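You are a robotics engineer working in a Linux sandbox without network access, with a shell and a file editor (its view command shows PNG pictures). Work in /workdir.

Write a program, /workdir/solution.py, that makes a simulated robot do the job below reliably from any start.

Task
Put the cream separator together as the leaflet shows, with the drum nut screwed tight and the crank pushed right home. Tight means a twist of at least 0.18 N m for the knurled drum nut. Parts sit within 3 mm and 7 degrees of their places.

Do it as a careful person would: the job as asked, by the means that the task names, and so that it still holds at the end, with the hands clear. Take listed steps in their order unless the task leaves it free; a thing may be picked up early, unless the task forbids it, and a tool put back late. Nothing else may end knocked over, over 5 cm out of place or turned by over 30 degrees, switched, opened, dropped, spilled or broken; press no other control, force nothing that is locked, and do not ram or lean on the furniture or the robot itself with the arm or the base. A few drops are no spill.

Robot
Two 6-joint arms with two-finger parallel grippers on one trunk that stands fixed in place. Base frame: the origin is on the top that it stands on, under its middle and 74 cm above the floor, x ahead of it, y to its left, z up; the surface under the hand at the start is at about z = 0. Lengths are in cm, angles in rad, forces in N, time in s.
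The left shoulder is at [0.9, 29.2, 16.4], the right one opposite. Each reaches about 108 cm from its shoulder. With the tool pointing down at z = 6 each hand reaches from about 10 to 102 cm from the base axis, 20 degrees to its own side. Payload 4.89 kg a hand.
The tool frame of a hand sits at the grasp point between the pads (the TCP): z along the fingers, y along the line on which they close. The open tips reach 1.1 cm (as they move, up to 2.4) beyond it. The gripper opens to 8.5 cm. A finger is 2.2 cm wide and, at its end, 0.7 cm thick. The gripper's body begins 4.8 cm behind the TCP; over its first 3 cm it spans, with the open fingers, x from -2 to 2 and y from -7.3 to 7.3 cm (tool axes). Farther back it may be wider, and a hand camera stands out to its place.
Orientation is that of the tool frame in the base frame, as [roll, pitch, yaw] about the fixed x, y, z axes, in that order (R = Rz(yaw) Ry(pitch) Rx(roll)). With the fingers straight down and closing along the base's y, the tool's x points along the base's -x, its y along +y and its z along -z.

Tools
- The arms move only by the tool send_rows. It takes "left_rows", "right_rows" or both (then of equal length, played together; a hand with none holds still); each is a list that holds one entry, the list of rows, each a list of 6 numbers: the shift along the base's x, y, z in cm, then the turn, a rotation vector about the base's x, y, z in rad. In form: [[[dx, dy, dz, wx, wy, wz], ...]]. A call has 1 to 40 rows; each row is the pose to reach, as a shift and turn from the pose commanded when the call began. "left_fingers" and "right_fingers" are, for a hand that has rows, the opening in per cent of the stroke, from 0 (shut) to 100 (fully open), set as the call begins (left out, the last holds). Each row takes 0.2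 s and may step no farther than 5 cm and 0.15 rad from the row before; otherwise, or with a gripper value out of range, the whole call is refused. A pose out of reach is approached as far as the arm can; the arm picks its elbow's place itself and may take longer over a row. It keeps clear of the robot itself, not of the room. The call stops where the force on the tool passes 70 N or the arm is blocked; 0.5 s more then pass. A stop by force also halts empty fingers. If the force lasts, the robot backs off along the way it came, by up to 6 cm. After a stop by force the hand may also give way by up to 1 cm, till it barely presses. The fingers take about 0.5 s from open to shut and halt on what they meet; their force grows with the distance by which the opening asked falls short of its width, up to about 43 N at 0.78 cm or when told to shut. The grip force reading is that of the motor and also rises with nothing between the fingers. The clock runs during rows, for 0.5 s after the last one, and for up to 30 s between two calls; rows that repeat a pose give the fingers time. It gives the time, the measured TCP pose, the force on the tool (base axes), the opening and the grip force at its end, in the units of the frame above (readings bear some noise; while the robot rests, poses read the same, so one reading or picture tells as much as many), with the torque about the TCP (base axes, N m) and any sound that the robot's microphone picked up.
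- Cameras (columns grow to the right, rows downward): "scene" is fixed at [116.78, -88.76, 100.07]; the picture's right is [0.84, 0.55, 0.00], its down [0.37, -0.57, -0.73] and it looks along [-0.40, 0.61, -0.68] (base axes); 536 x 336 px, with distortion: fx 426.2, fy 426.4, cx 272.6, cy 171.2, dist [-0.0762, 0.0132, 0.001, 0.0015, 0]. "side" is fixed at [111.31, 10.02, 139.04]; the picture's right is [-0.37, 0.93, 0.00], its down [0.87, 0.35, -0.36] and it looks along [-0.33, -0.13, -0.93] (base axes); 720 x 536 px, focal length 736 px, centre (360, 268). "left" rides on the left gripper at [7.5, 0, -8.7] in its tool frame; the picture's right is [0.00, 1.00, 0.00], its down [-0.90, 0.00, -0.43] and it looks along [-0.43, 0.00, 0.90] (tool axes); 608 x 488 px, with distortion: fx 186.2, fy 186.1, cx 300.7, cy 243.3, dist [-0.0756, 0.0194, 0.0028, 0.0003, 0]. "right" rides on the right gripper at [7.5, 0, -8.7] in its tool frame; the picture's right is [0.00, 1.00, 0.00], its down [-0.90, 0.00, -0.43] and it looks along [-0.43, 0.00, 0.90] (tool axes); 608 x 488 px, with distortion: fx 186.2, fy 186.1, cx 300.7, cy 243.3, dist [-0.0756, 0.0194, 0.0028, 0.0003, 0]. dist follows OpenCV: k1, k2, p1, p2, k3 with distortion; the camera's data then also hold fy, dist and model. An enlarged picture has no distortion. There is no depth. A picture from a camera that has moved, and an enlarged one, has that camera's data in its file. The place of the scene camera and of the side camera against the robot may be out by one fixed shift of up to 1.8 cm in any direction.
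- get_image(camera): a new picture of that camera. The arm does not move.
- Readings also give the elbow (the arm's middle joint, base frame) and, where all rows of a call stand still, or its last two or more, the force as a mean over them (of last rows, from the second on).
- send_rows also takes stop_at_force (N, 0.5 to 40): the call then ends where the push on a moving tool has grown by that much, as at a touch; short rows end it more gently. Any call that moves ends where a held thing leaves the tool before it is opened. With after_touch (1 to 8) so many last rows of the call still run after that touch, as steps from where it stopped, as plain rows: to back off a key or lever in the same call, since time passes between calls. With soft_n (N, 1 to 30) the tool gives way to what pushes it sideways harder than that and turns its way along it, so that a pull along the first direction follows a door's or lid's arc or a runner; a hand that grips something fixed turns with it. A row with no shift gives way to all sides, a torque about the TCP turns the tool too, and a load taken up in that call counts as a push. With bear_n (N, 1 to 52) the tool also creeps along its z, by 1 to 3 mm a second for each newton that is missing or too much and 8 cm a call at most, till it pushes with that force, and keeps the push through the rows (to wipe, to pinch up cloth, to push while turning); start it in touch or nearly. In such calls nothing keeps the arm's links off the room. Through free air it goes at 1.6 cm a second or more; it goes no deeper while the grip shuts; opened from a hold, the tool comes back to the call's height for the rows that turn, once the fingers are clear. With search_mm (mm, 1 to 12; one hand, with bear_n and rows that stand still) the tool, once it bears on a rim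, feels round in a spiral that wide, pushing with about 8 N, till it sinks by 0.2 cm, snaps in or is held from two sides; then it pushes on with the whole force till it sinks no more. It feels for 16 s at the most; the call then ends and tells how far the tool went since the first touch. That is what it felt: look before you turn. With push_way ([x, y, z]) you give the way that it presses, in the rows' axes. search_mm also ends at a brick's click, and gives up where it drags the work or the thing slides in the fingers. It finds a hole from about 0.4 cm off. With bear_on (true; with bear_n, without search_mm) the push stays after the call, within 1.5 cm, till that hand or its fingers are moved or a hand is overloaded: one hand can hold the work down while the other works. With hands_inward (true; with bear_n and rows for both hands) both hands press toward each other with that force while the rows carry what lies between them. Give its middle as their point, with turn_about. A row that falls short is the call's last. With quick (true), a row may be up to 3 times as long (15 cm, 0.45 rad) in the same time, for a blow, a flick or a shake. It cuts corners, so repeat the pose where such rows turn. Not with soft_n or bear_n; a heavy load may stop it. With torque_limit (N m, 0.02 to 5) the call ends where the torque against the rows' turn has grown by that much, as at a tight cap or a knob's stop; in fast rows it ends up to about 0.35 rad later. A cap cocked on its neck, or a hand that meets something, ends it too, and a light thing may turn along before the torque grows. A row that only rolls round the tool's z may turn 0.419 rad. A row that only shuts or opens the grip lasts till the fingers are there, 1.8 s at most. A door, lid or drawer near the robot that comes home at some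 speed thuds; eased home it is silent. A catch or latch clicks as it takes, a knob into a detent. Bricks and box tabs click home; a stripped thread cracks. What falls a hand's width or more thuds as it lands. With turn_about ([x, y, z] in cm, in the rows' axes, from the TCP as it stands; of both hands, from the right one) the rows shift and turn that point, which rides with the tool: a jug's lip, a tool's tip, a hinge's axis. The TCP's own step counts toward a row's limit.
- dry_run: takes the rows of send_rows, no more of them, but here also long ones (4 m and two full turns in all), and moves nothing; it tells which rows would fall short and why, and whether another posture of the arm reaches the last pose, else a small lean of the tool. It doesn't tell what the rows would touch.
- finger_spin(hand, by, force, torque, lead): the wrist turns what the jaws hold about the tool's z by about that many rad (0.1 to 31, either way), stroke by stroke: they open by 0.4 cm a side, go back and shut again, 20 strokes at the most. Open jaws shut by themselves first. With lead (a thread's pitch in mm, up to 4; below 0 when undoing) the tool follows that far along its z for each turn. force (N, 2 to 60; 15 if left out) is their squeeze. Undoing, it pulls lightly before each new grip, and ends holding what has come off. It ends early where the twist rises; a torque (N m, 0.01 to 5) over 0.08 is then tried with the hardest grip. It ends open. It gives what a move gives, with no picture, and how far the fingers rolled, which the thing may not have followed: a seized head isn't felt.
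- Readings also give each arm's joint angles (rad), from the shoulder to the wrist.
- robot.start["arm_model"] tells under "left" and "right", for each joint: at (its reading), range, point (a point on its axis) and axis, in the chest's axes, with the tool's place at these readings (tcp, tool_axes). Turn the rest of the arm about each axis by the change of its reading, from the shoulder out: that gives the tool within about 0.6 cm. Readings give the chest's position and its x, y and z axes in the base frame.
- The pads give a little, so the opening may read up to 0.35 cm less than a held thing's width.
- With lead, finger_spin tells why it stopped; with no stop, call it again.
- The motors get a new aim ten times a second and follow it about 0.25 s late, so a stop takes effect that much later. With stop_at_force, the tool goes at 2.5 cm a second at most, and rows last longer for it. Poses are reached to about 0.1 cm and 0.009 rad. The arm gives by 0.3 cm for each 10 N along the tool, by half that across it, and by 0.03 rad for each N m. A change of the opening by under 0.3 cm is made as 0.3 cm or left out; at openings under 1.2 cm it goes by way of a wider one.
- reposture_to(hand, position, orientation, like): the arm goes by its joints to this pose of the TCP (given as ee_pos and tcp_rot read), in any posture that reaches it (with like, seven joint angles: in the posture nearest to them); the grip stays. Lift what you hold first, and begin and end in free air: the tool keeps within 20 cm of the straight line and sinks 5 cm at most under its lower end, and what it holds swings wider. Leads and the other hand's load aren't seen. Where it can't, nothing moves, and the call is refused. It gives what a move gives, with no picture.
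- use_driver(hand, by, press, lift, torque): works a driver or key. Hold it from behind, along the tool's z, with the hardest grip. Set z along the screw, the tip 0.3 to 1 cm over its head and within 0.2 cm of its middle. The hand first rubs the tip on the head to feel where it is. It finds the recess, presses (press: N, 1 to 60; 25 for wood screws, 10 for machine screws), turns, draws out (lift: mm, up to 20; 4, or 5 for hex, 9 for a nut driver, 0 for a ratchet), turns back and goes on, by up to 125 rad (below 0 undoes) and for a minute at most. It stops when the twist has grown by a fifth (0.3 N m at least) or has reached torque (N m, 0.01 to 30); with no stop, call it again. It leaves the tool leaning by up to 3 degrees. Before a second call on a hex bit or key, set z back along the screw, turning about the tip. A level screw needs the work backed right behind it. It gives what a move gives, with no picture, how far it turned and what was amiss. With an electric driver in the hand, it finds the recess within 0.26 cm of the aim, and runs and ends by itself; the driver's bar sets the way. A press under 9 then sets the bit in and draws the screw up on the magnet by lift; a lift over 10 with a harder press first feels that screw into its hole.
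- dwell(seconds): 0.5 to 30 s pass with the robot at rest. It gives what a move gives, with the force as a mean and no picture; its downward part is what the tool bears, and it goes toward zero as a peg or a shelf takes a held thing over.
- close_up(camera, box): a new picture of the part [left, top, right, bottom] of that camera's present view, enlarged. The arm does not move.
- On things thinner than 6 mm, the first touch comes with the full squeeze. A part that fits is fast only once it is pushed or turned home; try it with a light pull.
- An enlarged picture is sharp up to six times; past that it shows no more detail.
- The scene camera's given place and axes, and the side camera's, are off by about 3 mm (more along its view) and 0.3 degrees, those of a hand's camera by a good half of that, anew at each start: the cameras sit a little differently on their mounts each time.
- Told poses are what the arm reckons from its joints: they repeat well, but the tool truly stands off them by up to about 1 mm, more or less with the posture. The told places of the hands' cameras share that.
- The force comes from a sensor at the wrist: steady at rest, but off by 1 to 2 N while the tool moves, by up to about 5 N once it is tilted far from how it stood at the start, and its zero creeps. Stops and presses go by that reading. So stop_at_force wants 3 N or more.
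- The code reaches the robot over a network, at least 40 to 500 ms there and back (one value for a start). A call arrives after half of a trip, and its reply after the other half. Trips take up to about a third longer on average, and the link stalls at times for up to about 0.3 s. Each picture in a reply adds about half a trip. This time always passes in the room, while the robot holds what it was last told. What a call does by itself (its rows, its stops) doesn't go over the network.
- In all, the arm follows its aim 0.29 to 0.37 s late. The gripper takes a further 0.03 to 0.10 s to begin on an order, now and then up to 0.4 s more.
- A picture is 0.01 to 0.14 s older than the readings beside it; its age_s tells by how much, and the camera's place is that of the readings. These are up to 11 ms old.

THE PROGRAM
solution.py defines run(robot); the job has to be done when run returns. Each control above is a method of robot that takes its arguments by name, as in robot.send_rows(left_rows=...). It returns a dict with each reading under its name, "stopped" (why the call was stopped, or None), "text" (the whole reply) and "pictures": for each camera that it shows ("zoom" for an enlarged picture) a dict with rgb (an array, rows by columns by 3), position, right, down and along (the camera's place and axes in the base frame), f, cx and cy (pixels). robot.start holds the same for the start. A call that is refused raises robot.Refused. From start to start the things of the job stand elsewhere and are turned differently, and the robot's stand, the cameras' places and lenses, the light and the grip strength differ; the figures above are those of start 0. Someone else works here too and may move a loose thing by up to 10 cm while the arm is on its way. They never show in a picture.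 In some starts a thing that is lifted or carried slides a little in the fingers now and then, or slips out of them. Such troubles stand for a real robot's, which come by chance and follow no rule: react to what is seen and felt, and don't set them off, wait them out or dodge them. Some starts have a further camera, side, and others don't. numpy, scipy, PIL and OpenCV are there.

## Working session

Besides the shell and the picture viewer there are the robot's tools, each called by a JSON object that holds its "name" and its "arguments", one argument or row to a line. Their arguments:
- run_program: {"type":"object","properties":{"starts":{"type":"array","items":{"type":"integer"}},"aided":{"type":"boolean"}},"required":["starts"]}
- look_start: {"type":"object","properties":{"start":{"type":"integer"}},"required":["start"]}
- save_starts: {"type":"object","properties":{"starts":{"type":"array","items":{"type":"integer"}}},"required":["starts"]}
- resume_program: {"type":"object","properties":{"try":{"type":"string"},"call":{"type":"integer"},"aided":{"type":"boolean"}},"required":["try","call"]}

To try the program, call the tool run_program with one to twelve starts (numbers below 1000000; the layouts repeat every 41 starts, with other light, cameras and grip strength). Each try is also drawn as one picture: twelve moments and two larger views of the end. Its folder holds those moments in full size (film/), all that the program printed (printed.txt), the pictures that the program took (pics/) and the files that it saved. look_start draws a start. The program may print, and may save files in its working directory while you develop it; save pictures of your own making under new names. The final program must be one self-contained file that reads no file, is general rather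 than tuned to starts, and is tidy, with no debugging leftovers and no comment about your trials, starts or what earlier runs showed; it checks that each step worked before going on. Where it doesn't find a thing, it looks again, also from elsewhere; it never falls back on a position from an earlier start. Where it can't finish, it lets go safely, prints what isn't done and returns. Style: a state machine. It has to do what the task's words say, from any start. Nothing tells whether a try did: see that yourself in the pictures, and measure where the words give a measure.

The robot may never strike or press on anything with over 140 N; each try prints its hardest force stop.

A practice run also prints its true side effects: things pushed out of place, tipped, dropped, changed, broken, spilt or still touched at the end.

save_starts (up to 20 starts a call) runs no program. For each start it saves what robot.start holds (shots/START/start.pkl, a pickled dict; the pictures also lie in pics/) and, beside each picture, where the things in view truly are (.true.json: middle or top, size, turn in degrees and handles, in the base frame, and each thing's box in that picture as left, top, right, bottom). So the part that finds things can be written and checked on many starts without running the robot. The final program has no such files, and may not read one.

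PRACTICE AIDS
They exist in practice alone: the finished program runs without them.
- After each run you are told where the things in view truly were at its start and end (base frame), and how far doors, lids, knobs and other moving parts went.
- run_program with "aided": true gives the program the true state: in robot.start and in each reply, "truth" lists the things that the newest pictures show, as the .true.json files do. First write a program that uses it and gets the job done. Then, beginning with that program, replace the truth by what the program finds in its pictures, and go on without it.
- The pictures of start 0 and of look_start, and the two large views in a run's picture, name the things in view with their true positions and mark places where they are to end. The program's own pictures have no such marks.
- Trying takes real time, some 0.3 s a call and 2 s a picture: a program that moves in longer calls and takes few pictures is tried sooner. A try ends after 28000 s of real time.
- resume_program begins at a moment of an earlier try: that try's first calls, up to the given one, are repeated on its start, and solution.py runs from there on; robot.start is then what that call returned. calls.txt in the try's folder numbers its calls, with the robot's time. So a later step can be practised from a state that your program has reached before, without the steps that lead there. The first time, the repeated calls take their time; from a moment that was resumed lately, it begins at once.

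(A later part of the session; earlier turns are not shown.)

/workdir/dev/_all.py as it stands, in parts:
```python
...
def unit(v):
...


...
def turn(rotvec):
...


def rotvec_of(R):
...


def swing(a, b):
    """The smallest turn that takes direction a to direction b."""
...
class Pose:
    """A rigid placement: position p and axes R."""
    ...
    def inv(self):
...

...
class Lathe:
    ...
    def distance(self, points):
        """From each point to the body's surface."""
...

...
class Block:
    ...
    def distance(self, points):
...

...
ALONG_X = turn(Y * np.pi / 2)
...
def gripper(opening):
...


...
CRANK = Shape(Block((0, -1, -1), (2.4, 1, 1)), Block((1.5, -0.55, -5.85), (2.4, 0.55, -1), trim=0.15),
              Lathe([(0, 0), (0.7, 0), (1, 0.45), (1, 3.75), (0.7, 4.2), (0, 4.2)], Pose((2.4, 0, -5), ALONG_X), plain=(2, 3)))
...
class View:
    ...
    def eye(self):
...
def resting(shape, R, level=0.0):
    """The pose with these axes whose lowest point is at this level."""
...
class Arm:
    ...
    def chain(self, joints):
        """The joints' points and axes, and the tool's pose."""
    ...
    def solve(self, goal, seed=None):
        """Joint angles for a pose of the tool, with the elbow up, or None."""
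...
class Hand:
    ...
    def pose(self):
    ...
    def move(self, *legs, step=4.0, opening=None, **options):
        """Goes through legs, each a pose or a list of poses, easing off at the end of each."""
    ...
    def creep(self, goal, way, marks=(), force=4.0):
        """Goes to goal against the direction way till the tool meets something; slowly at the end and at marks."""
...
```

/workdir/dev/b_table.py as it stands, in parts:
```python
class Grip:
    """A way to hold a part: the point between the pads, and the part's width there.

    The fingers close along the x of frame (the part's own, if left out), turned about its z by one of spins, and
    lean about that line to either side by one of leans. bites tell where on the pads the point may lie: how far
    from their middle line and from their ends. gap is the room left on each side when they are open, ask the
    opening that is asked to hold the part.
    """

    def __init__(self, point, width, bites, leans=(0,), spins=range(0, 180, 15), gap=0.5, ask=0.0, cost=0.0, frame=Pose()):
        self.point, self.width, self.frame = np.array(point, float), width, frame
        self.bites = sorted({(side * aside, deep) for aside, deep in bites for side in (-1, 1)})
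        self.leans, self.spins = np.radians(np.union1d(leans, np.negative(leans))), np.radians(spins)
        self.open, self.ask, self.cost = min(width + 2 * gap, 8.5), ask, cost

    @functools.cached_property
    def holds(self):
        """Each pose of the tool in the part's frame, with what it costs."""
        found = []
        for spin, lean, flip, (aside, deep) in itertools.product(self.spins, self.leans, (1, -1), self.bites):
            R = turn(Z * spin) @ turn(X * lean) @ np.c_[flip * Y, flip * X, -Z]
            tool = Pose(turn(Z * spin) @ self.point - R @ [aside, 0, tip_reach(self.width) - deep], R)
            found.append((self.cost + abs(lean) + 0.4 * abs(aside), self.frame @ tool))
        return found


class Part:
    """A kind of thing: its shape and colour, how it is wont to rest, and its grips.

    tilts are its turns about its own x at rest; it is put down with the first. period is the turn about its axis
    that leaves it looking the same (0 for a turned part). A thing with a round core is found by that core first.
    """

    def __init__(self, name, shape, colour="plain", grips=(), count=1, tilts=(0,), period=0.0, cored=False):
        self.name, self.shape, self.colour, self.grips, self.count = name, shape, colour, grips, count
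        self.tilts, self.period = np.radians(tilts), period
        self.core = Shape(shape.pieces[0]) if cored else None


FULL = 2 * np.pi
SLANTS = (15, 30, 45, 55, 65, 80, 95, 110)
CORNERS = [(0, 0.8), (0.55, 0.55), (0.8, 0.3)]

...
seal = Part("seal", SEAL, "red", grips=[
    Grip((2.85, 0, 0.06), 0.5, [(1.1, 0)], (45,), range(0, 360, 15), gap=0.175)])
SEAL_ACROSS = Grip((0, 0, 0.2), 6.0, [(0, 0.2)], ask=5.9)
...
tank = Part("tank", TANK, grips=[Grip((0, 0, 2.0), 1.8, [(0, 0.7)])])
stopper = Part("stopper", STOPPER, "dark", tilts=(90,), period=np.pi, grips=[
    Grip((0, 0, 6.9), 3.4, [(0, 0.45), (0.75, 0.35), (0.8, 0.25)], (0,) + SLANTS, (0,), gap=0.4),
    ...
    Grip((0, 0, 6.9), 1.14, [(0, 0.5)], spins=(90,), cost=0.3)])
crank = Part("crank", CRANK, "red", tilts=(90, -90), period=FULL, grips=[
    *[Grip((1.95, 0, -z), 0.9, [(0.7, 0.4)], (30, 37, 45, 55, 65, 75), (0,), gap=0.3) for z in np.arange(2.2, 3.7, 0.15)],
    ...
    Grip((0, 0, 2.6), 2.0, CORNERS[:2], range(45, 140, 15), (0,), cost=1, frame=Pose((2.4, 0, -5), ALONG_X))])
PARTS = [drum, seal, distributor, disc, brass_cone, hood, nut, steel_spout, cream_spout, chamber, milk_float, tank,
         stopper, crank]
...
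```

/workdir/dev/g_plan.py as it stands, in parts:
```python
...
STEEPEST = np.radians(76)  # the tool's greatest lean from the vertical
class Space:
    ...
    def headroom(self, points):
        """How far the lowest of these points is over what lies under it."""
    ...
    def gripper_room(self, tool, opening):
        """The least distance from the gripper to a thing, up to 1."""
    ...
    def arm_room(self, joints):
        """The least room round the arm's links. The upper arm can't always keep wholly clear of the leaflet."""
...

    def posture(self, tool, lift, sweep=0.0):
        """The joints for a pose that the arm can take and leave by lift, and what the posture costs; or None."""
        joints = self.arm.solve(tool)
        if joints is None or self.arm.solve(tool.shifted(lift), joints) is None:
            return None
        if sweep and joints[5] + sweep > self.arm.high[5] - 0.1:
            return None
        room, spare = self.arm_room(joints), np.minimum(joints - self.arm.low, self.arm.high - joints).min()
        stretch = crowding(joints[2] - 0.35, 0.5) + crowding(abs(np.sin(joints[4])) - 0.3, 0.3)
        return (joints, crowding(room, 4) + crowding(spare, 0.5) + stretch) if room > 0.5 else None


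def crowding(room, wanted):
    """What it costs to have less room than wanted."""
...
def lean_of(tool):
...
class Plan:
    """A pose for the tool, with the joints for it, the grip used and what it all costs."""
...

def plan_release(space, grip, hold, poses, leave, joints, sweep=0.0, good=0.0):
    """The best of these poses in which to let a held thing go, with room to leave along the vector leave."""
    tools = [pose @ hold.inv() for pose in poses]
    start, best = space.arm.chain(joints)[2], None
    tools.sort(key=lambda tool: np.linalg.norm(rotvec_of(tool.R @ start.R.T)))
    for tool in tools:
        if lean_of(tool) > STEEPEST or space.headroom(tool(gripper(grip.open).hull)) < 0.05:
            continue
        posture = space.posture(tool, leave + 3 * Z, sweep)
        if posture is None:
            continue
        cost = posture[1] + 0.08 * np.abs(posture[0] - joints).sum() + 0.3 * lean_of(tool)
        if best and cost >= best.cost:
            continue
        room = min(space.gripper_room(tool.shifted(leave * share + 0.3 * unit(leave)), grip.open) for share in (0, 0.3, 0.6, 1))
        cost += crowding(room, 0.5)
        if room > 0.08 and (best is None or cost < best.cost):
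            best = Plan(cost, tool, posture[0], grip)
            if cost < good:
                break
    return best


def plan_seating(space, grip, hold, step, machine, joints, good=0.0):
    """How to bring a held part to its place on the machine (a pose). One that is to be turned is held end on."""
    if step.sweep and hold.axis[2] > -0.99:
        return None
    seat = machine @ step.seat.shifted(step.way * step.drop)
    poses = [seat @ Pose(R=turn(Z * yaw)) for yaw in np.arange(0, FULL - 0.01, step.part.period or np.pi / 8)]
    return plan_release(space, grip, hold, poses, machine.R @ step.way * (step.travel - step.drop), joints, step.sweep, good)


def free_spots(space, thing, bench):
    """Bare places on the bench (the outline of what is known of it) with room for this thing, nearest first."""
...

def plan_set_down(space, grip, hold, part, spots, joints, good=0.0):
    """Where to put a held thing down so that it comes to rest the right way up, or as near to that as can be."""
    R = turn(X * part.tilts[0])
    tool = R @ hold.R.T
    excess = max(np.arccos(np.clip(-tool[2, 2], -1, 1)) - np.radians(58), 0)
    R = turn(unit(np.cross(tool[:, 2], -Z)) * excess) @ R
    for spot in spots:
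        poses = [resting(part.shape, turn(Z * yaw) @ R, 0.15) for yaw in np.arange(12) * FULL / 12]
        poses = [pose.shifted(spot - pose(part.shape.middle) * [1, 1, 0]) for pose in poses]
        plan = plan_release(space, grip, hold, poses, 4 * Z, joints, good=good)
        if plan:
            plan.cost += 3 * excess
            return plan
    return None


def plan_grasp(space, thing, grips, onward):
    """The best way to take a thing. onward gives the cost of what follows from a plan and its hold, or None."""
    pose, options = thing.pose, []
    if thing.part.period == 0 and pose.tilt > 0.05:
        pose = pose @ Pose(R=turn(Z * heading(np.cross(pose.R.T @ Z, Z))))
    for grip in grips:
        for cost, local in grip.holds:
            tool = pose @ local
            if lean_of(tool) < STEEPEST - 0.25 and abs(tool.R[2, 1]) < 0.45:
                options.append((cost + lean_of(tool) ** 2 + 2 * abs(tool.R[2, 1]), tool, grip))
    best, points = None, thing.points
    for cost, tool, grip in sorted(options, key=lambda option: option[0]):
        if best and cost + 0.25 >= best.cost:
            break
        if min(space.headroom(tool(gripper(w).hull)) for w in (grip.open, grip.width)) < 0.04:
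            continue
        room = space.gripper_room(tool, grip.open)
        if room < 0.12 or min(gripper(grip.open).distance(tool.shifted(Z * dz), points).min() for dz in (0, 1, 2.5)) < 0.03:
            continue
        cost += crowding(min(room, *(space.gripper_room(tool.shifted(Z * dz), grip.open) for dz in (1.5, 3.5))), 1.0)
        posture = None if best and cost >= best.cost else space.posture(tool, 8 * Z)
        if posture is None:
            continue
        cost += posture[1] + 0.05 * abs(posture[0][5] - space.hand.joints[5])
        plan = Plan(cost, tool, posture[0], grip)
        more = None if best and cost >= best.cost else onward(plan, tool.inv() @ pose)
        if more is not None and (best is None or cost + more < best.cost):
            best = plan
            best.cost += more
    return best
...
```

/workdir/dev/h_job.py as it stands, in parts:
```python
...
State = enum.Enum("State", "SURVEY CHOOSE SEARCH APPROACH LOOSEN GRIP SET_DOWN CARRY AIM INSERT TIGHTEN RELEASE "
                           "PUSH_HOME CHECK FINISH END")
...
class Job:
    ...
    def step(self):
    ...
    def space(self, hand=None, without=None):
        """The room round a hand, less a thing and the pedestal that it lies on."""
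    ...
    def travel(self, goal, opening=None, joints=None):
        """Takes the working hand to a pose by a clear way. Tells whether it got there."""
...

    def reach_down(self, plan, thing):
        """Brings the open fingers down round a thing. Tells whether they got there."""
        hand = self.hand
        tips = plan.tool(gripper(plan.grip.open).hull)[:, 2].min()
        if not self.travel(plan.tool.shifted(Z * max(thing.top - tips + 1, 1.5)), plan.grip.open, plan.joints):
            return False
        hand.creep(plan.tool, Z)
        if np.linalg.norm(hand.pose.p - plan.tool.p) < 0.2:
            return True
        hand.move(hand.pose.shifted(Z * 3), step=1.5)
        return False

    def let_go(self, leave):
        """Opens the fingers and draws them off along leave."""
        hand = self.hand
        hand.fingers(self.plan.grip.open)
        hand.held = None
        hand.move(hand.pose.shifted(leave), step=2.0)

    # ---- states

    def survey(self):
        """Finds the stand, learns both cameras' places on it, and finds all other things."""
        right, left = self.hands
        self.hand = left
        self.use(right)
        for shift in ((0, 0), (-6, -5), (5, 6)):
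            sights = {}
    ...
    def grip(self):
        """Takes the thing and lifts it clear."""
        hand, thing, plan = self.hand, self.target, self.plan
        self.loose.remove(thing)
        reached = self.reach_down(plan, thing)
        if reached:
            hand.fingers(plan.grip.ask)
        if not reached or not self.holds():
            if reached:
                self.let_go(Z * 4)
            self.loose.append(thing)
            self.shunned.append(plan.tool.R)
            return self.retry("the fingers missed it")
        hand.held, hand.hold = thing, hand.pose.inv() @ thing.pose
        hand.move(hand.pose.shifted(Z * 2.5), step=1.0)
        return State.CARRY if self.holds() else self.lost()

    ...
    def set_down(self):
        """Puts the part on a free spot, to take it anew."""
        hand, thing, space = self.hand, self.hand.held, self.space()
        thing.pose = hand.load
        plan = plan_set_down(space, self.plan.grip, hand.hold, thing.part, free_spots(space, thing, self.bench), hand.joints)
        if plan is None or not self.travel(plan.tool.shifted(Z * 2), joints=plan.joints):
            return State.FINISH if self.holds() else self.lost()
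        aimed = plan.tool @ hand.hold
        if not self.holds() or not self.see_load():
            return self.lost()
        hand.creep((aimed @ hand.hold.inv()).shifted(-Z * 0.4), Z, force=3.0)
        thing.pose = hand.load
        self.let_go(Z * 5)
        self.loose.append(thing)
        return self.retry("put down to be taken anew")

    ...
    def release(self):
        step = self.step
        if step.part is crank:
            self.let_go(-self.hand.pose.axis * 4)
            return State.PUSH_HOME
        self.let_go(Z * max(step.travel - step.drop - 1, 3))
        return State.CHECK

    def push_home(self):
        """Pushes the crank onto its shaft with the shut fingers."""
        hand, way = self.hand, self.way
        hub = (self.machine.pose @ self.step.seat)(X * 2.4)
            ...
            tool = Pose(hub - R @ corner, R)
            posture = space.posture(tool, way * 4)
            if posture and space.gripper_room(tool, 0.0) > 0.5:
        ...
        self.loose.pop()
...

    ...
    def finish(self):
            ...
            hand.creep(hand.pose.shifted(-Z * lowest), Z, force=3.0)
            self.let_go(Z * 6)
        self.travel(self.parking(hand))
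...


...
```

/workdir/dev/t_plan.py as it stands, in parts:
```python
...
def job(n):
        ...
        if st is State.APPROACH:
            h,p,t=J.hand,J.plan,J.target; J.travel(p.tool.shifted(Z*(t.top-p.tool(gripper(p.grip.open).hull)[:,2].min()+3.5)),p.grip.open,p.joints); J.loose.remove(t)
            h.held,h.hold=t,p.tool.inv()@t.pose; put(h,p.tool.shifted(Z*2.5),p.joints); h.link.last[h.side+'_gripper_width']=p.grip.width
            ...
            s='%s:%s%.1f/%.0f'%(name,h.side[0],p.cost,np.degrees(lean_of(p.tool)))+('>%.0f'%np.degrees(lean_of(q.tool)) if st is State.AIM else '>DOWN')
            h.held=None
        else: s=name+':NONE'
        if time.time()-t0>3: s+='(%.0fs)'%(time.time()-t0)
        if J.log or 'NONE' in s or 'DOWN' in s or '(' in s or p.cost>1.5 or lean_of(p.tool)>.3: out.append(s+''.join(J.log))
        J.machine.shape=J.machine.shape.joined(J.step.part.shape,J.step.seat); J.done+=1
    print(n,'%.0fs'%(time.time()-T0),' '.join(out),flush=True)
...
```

```bash
cd /workdir/dev; python3 - <<'E'
p='/workdir/dev/b_table.py'; s=open(p).read()
s=s.replace('''    opening that is asked to hold the part.
    """

    def __init__(self, point, width, bites, leans=(0,), spins=range(0, 180, 15), gap=0.5, ask=0.0, cost=0.0, frame=Pose()):
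        self.point, self.width, self.frame = np.array(point, float), width, frame
''','''    opening that is asked to hold the part. The hand comes and goes along its fingers, unless the grip is plumb.
    """

    def __init__(self, point, width, bites, leans=(0,), spins=range(0, 180, 15), gap=0.5, ask=0.0, cost=0.0,
                 frame=Pose(), plumb=False):
        self.point, self.width, self.frame, self.plumb = np.array(point, float), width, frame, plumb
''')
s=s.replace('''    @functools.cached_property
    def holds''','''    def way_out(self, tool):
        return Z if self.plumb else -tool.axis

    @functools.cached_property
    def holds''')
s=s.replace("range(0, 360, 15), gap=0.175)","range(0, 360, 15), gap=0.175, plumb=True)")
s=s.replace('''    tilts are its turns about its own x at rest; it is put down with the first. period is the turn about its axis
    that leaves it looking the same (0 for a turned part). A thing with a round core is found by that core first.
    """

    def __init__(self, name, shape, colour="plain", grips=(), count=1, tilts=(0,), period=0.0, cored=False):
        self.name, self.shape, self.colour, self.grips, self.count = name, shape, colour, grips, count
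        self.tilts, self.period = np.radians(tilts), period
''','''    tilts are its turns about its own x as it is found, rests the turns in which to put it down, best first. period
    is the turn about its axis that leaves it looking the same (0 for a turned part). A thing with a round core is
    found by that core first.
    """

    def __init__(self, name, shape, colour="plain", grips=(), count=1, tilts=(0,), rests=(np.eye(3),), period=0.0,
                 cored=False):
        self.name, self.shape, self.colour, self.grips, self.count = name, shape, colour, grips, count
        self.tilts, self.rests, self.period = np.radians(tilts), rests, period
''')
s=s.replace('tilts=(90,), period','tilts=(90,), rests=[LYING], period')
s=s.replace('''CORNERS = [''','''LYING = turn(X * np.pi / 2)
ON_SOCKET = turn(-Y * np.arctan2(4.85, 1.5))  # the crank stands on its socket's mouth and its arm's end
CORNERS = [''')
a=s.index('crank = Part'); b=s.index('PARTS = [')
s=s[:a]+'''crank = Part("crank", CRANK, "red", tilts=(90, -90), rests=[ON_SOCKET, LYING, LYING.T], period=FULL, grips=[
    Grip((1.4, 0, 0), 2.0, [(0, 0.7)], (20, 30, 40, 50, 60), (90,)),
    *[Grip((0, 0, z), 2.0, CORNERS[:2], range(30, 155, 15), (0,), frame=Pose((2.4, 0, -5), ALONG_X)) for z in (2.0, 3.0)],
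    Grip((1.2, 0, 0), 2.4, CORNERS[:2], range(45, 140, 15), (0,), cost=1)])
'''+s[b:]
open(p,'w').write(s)

p='/workdir/dev/g_plan.py'; s=open(p).read()
a=s.index('def plan_release'); b=s.index('def plan_seating')
s=s[:a]+'''def plan_release(space, grip, hold, poses, back, joints, sweep=0.0, good=0.0):
    """The best of these poses in which to let a held thing go. It comes to them from back (a vector) away."""
    tools = [pose @ hold.inv() for pose in poses]
    start, best = space.arm.chain(joints)[2], None
    tools.sort(key=lambda tool: np.linalg.norm(rotvec_of(tool.R @ start.R.T)))
    for tool in tools:
        if lean_of(tool) > STEEPEST or space.headroom(tool(gripper(grip.open).hull)) < 0.05:
            continue
        posture = space.posture(tool, [back + 2 * Z, 5 * grip.way_out(tool)], sweep)
        if posture is None:
            continue
        cost = posture[1] + 0.08 * np.abs(posture[0] - joints).sum() + 0.3 * lean_of(tool)
        if best and cost >= best.cost:
            continue
        shifts = [0.3 * unit(back), 0.35 * back, 0.7 * back, back, 3 * grip.way_out(tool)]
        room = min(space.gripper_room(tool.shifted(shift), grip.open) for shift in shifts)
        cost += crowding(room, 0.5)
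        if room > 0.08 and (best is None or cost < best.cost):
            best = Plan(cost, tool, posture[0], grip)
            if cost < good:
                break
    return best


'''+s[b:]
s=s.replace('''    def posture(self, tool, lift, sweep=0.0):
        """The joints for a pose that the arm can take and leave by lift, and what the posture costs; or None."""
        joints = self.arm.solve(tool)
        if joints is None or self.arm.solve(tool.shifted(lift), joints) is None:
            return None
        if sweep and joints[5] + sweep > self.arm.high[5] - 0.1:
            return None
        room, spare = self.arm_room(joints), np.minimum(joints - self.arm.low, self.arm.high - joints).min()
''','''    def posture(self, tool, shifts, sweep=0.0):
        """The joints for a pose that the arm can take and leave by these shifts, and what the posture costs; or None."""
        joints = self.arm.solve(tool)
        if joints is None or joints[5] + sweep > self.arm.high[5] - 0.1:
            return None
        shifted = [self.arm.solve(tool.shifted(shift), joints) for shift in shifts]
        if any(other is None for other in shifted):
            return None
        room = min(self.arm_room(other) for other in [joints, *shifted])
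        spare = np.minimum(joints - self.arm.low, self.arm.high - joints).min()
''')
a=s.index('def plan_set_down'); b=s.index('def plan_grasp')
s=s[:a]+'''def plan_set_down(space, grip, hold, part, spots, joints, good=0.0):
    """Where to put a held thing down so that it comes to rest the right way up, or as near to that as can be."""
    for rank, R in enumerate(part.rests):
        fingers = R @ hold.R[2]
        excess = max(np.arccos(np.clip(-fingers[2], -1, 1)) - np.radians(58), 0)
        if excess and part in (stopper, crank):
            continue
        R = turn(unit(np.cross(fingers, -Z)) * excess) @ R
        for spot in spots:
            poses = [resting(part.shape, turn(Z * yaw) @ R, 0.15) for yaw in np.arange(12) * FULL / 12]
            poses = [pose.shifted(spot - pose(part.shape.middle) * [1, 1, 0]) for pose in poses]
            plan = plan_release(space, grip, hold, poses, 3 * Z, joints, good=good)
            if plan:
                plan.cost += 3 * excess + 3 * bool(rank)
                return plan
    return None


'''+s[b:]
s=s.replace('''        room = space.gripper_room(tool, grip.open)
        if room < 0.12 or min(gripper(grip.open).distance(tool.shifted(Z * dz), points).min() for dz in (0, 1, 2.5)) < 0.03:
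            continue
        cost += crowding(min(room, *(space.gripper_room(tool.shifted(Z * dz), grip.open) for dz in (1.5, 3.5))), 1.0)
        posture = None if best and cost >= best.cost else space.posture(tool, 8 * Z)
''','''        out = grip.way_out(tool)
        if min(gripper(grip.open).distance(tool.shifted(out * d), points).min() for d in (0, 1, 2.5)) < 0.03:
            continue
        room = min(space.gripper_room(tool.shifted(shift), grip.open) for shift in (0 * out, 2 * out, 4 * out, 2.5 * Z))
        cost += crowding(room, 1.0)
        posture = None if room < 0.12 or (best and cost >= best.cost) else space.posture(tool, [6 * Z, 6 * out])
''')
open(p,'w').write(s)

p='/workdir/dev/h_job.py'; s=open(p).read()
a=s.index('    def reach_down'); b=s.index('    # ---- states')
s=s[:a]+'''    def stand_off(self, plan, thing, distance):
        """Takes the open hand to where its finger tips are this far short of the thing."""
        out = plan.grip.way_out(plan.tool)
        inside = (thing.points @ out).max() - (plan.tool(gripper(plan.grip.open).hull) @ out).min()
        return self.travel(plan.tool.shifted(out * (min(inside, 3.5) + distance)), plan.grip.open, plan.joints)

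    def reach_for(self, plan, thing):
        """Brings the open fingers round a thing. Tells whether they got there."""
        hand, out = self.hand, plan.grip.way_out(plan.tool)
        if not self.stand_off(plan, thing, 1.0):
            return False
        hand.creep(plan.tool, out)
        if np.linalg.norm(hand.pose.p - plan.tool.p) < 0.2:
            return True
        hand.move(hand.pose.shifted(out * 3), step=1.5)
        return False

    def let_go(self, distance):
        """Opens the fingers and draws them off."""
        hand, grip = self.hand, self.plan.grip
        hand.fingers(grip.open)
        hand.held = None
        hand.move(hand.pose.shifted(grip.way_out(hand.pose) * distance), step=2.0)

'''+s[b:]
s=s.replace("reach_down","reach_for")
s=s.replace('''        tips = plan.tool(gripper(plan.grip.open).hull)[:, 2].min()
        if not self.travel(plan.tool.shifted(Z * (thing.top - tips + 3.5)), plan.grip.open, plan.joints):
''','''        if not self.stand_off(plan, thing, 3.5):
''')
s=s.replace("self.let_go(Z * 4)","self.let_go(4)").replace("self.let_go(Z * 5)","self.let_go(5)").replace("self.let_go(Z * 6)","self.let_go(6)")
s=s.replace('''        step = self.step
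        if step.part is crank:
            self.let_go(-self.hand.pose.axis * 4)
            return State.PUSH_HOME
        self.let_go(Z * max(step.travel - step.drop - 1, 3))
        return State.CHECK
''','''        self.let_go(5)
        return State.PUSH_HOME if self.step.part is crank else State.CHECK
''')
s=s.replace("space.posture(tool, way * 4)","space.posture(tool, [way * 4])")
open(p,'w').write(s)
p='/workdir/dev/t_plan.py'; s=open(p).read()
s=s.replace("J.travel(p.tool.shifted(Z*(t.top-p.tool(gripper(p.grip.open).hull)[:,2].min()+3.5)),p.grip.open,p.joints)","J.stand_off(p,t,3.5)")
s=s.replace("            h.held=None\n","""            if st is State.SET_DOWN:
                sp=J.space(); t.pose=h.load; q=plan_set_down(sp,p.grip,h.hold,t.part,free_spots(sp,t,J.bench),h.joints)
                if q:
                    J.travel(q.tool.shifted(Z*2),joints=q.joints); t.pose=q.tool@h.hold; s+='%.0f/t%.0f'%(np.degrees(lean_of(q.tool)),np.degrees(t.pose.tilt))
                    if t.part.period==0: t.pose=Pose(t.pose.p*[1,1,0],swing(t.pose.axis,Z)@t.pose.R)
                    else: t.pose=t.pose.shifted(-Z*.15)
                    J.loose.append(t); J.tries+=1
                    if J.tries<4: h.held=None; out.append(s+''.join(J.log)); continue
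            h.held=None
""").replace("J.done+=1","J.done+=1; J.tries=0").replace("or p.cost>1.5 or lean_of(p.tool)>.3:","or (name!='seal' and (p.cost>1.5 or lean_of(p.tool)>.5)) or J.tries:")
open(p,'w').write(s)
E
timeout 550 python3 t_plan.py
```

```text
0 27s seal:r2.4/45>45(3s) crank:r8.8/1>DOWN0/t90 crank:l7.2/60>DOWN34/t73 crank:l5.7/34>DOWN34/t73 crank:l5.7/34>DOWN34/t73
3 33s seal:r2.4/45>45(4s) distrib:r1.9/30>30(5s) float c:l1.3/30>30 crank:r8.6/3>DOWN0/t90 crank:r8.6/0>DOWN0/t90 crank:r8.6/0>DOWN0/t90 crank:r8.6/0>DOWN0/t90
7 29s seal:r2.4/45>45(5s) float:r1.0/0>0(3s) stopper:r4.3/47>45 crank:r8.8/1>DOWN0/t90 crank:r8.6/0>DOWN0/t90 crank:r8.6/0>DOWN0/t90 crank:r8.6/0>DOWN0/t90
12 27s seal:r2.4/45>45(5s) stopper:r4.6/58>30 crank:r9.2/2>DOWN0/t90 crank:r8.6/0>DOWN0/t90 crank:r8.6/0>DOWN0/t90 crank:r8.6/0>DOWN0/t90
13 35s seal:r2.4/45>45(4s) tank:l1.5/0>0 stopper:r9.1/27>DOWN20/t90 stopper:r7.1/20>DOWN20/t90 stopper:r7.1/20>DOWN20/t90 stopper:r7.1/20>DOWN20/t90 crank:r9.4/14>DOWN15/t90 crank:r9.2/15>DOWN15/t90 crank:l8.2/60>DOWN34/t73 crank:r5.7/34>DOWN34/t73
20 32s drum bo:r10.8/19>DOWN58/t37 drum bo:r0.8/0>0 seal:r2.4/45>45(5s) float:r0.9/0>0(4s) stopper:r3.5/29>55 crank:r9.5/15>DOWN15/t90 crank:l7.8/60>DOWN34/t73 crank:l5.6/34>DOWN34/t73 crank:l5.6/34>DOWN34/t73
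21 27s drum bo:r11.4/3>DOWN58/t52 drum bo:r0.9/0>0 seal:r2.4/45>45(4s) crank:r9.6/15>DOWN15/t90 crank:r9.2/15>DOWN15/t90 crank:r9.2/15>DOWN15/t90 crank:r9.2/15>DOWN15/t90
25 33s seal:r2.4/45>45(4s) float:r1.0/0>0(3s) stopper:l8.8/10>DOWN5/t90 stopper:l6.0/5>DOWN5/t90 stopper:l2.4/35>55 crank:r9.9/0>DOWN0/t90NOROUTE crank:l6.3/45>DOWN48/t73 crank:l5.7/34>DOWN34/t73 crank:l5.6/34>DOWN34/t73
28 45s drum bo:r7.0/16>DOWN55/t0 drum bo:r1.9/0>0(3s) seal:r2.5/45>45(5s) float:r1.0/0>0(3s) tank:l1.8/0>0 stopper:l3.0/31>55(6s) crank:r8.7/1>DOWN0/t90 crank:r7.3/60>DOWN34/t73 crank:r5.6/34>DOWN34/t73 crank:r5.6/34>DOWN34/t73
31 45s drum bo:r5.9/5>DOWN45/t0 drum bo:r0.8/0>0 seal:r2.4/45>45(8s) float:r1.0/0>0(4s) stopper:r9.3/23>DOWN20/t90 stopper:r6.7/20>DOWN20/t90 stopper:r6.8/20>DOWN20/t90 stopper:r6.8/20>DOWN20/t90 crank:r8.7/1>DOWN0/t90 crank:r6.8/45>DOWN48/t73 crank:r5.7/34>DOWN34/t73 crank:r5.6/34>DOWN34/t73
34 34s seal:r2.4/45>45(5s) float:r1.0/0>0(3s) stopper:r6.8/4>DOWN5/t90 stopper:l2.4/35>55 crank:r9.3/1>DOWN0/t90 crank:r8.8/0>DOWN0/t90 crank:r8.6/0>DOWN0/t90 crank:r8.6/0>DOWN0/t90
38 29s seal:r2.4/45>45(5s) float:r1.0/0>0(4s) stopper:r2.4/34>55 crank:r9.4/1>DOWN0/t90 crank:r6.2/45>DOWN48/t73 crank:r5.7/34>DOWN34/t73 crank:r5.6/34>DOWN34/t73
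```

```bash
cd /workdir; ls -la dev; wc -l dev/*.py
```

```text
total 360
drwxr-xr-x 2 agent agent  4096 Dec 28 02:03 .
drwxr-xr-x 8 agent agent  4096 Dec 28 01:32 ..
-rw-r--r-- 1 agent agent 88840 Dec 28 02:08 _all.py
-rw-r--r-- 1 agent agent 10129 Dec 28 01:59 a_geom.py
-rw-r--r-- 1 agent agent  5923 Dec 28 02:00 b_parts.py
-rw-r--r-- 1 agent agent  6983 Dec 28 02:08 b_table.py
-rw-r--r-- 1 agent agent  7864 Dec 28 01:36 c_vis.py
-rw-r--r-- 1 agent agent  3334 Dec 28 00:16 d_arm.py
-rw-r--r-- 1 agent agent   700 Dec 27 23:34 e1.py
-rw-r--r-- 1 agent agent  1774 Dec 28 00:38 e10.py
-rw-r--r-- 1 agent agent  1895 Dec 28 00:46 e11.py
-rw-r--r-- 1 agent agent   879 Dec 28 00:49 e12.py
-rw-r--r-- 1 agent agent   860 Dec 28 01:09 e13.py
-rw-r--r-- 1 agent agent   825 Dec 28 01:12 e14.py
-rw-r--r-- 1 agent agent  2275 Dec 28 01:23 e15.py
-rw-r--r-- 1 agent agent   483 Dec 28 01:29 e16.py
-rw-r--r-- 1 agent agent  1010 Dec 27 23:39 e2.py
-rw-r--r-- 1 agent agent  1802 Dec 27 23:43 e3.py
-rw-r--r-- 1 agent agent  2709 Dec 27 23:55 e4.py
-rw-r--r-- 1 agent agent  1050 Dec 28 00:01 e5.py
-rw-r--r-- 1 agent agent   575 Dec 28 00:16 e6.py
-rw-r--r-- 1 agent agent  2812 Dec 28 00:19 e7.py
-rw-r--r-- 1 agent agent   818 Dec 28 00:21 e8.py
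-rw-r--r-- 1 agent agent   738 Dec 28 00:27 e9.py
-rw-r--r-- 1 agent agent  5451 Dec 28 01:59 e_hand.py
-rw-r--r-- 1 agent agent 13008 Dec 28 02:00 f_find.py
-rw-r--r-- 1 agent agent  1149 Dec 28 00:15 g_leaf.py
-rw-r--r-- 1 agent agent  3315 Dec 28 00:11 g_more.py
-rw-r--r-- 1 agent agent  4850 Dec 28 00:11 g_parts.py
-rw-r--r-- 1 agent agent 11420 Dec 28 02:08 g_plan.py
-rw-r--r-- 1 agent agent   878 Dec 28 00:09 g_stand.py
-rw-r--r-- 1 agent agent  3320 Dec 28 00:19 geofit.py
-rw-r--r-- 1 agent agent 24720 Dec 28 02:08 h_job.py
-rw-r--r-- 1 agent agent  3758 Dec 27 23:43 lib0.py
-rwxr-xr-x 1 agent agent   341 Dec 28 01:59 mk.sh
-rw-r--r-- 1 agent agent   716 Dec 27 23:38 ortho.py
-rw-r--r-- 1 agent agent   770 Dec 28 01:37 t1.py
-rw-r--r-- 1 agent agent   884 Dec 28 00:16 t_arm.py
-rw-r--r-- 1 agent agent  1735 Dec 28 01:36 t_det.py
-rw-r--r-- 1 agent agent  1600 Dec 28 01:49 t_det2.py
-rw-r--r-- 1 agent agent  1556 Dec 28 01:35 t_fix.py
-rw-r--r-- 1 agent agent   596 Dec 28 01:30 t_mos.py
-rw-r--r-- 1 agent agent   993 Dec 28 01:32 t_mos2.py
-rw-r--r-- 1 agent agent  3626 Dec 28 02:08 t_plan.py
-rw-r--r-- 1 agent agent   616 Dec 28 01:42 t_stat.py
-rw-r--r-- 1 agent agent  1267 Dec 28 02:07 t_v.py
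-rw-r--r-- 1 agent agent  2503 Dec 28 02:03 t_why.py
-rw-r--r-- 1 agent agent  2203 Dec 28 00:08 ut.py
-rw-r--r-- 1 agent agent  4204 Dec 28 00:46 x_lib.py
-rw-r--r-- 1 agent agent  3689 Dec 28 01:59 z_dev.py
  1795 dev/_all.py
   255 dev/a_geom.py
    98 dev/b_parts.py
   129 dev/b_table.py
   156 dev/c_vis.py
    62 dev/d_arm.py
    14 dev/e1.py
    33 dev/e10.py
    19 dev/e11.py
    13 dev/e12.py
    14 dev/e13.py
    12 dev/e14.py
    28 dev/e15.py
    10 dev/e16.py
    21 dev/e2.py
    25 dev/e3.py
    43 dev/e4.py
    19 dev/e5.py
     8 dev/e6.py
    41 dev/e7.py
    11 dev/e8.py
    13 dev/e9.py
   132 dev/e_hand.py
   239 dev/f_find.py
    15 dev/g_leaf.py
    37 dev/g_more.py
    48 dev/g_parts.py
   219 dev/g_plan.py
    13 dev/g_stand.py
    51 dev/geofit.py
   497 dev/h_job.py
    67 dev/lib0.py
    15 dev/ortho.py
    11 dev/t1.py
    13 dev/t_arm.py
    31 dev/t_det.py
    25 dev/t_det2.py
    18 dev/t_fix.py
    11 dev/t_mos.py
    15 dev/t_mos2.py
    58 dev/t_plan.py
    14 dev/t_stat.py
    24 dev/t_v.py
    38 dev/t_why.py
    42 dev/ut.py
    74 dev/x_lib.py
    48 dev/z_dev.py
  4574 total
```

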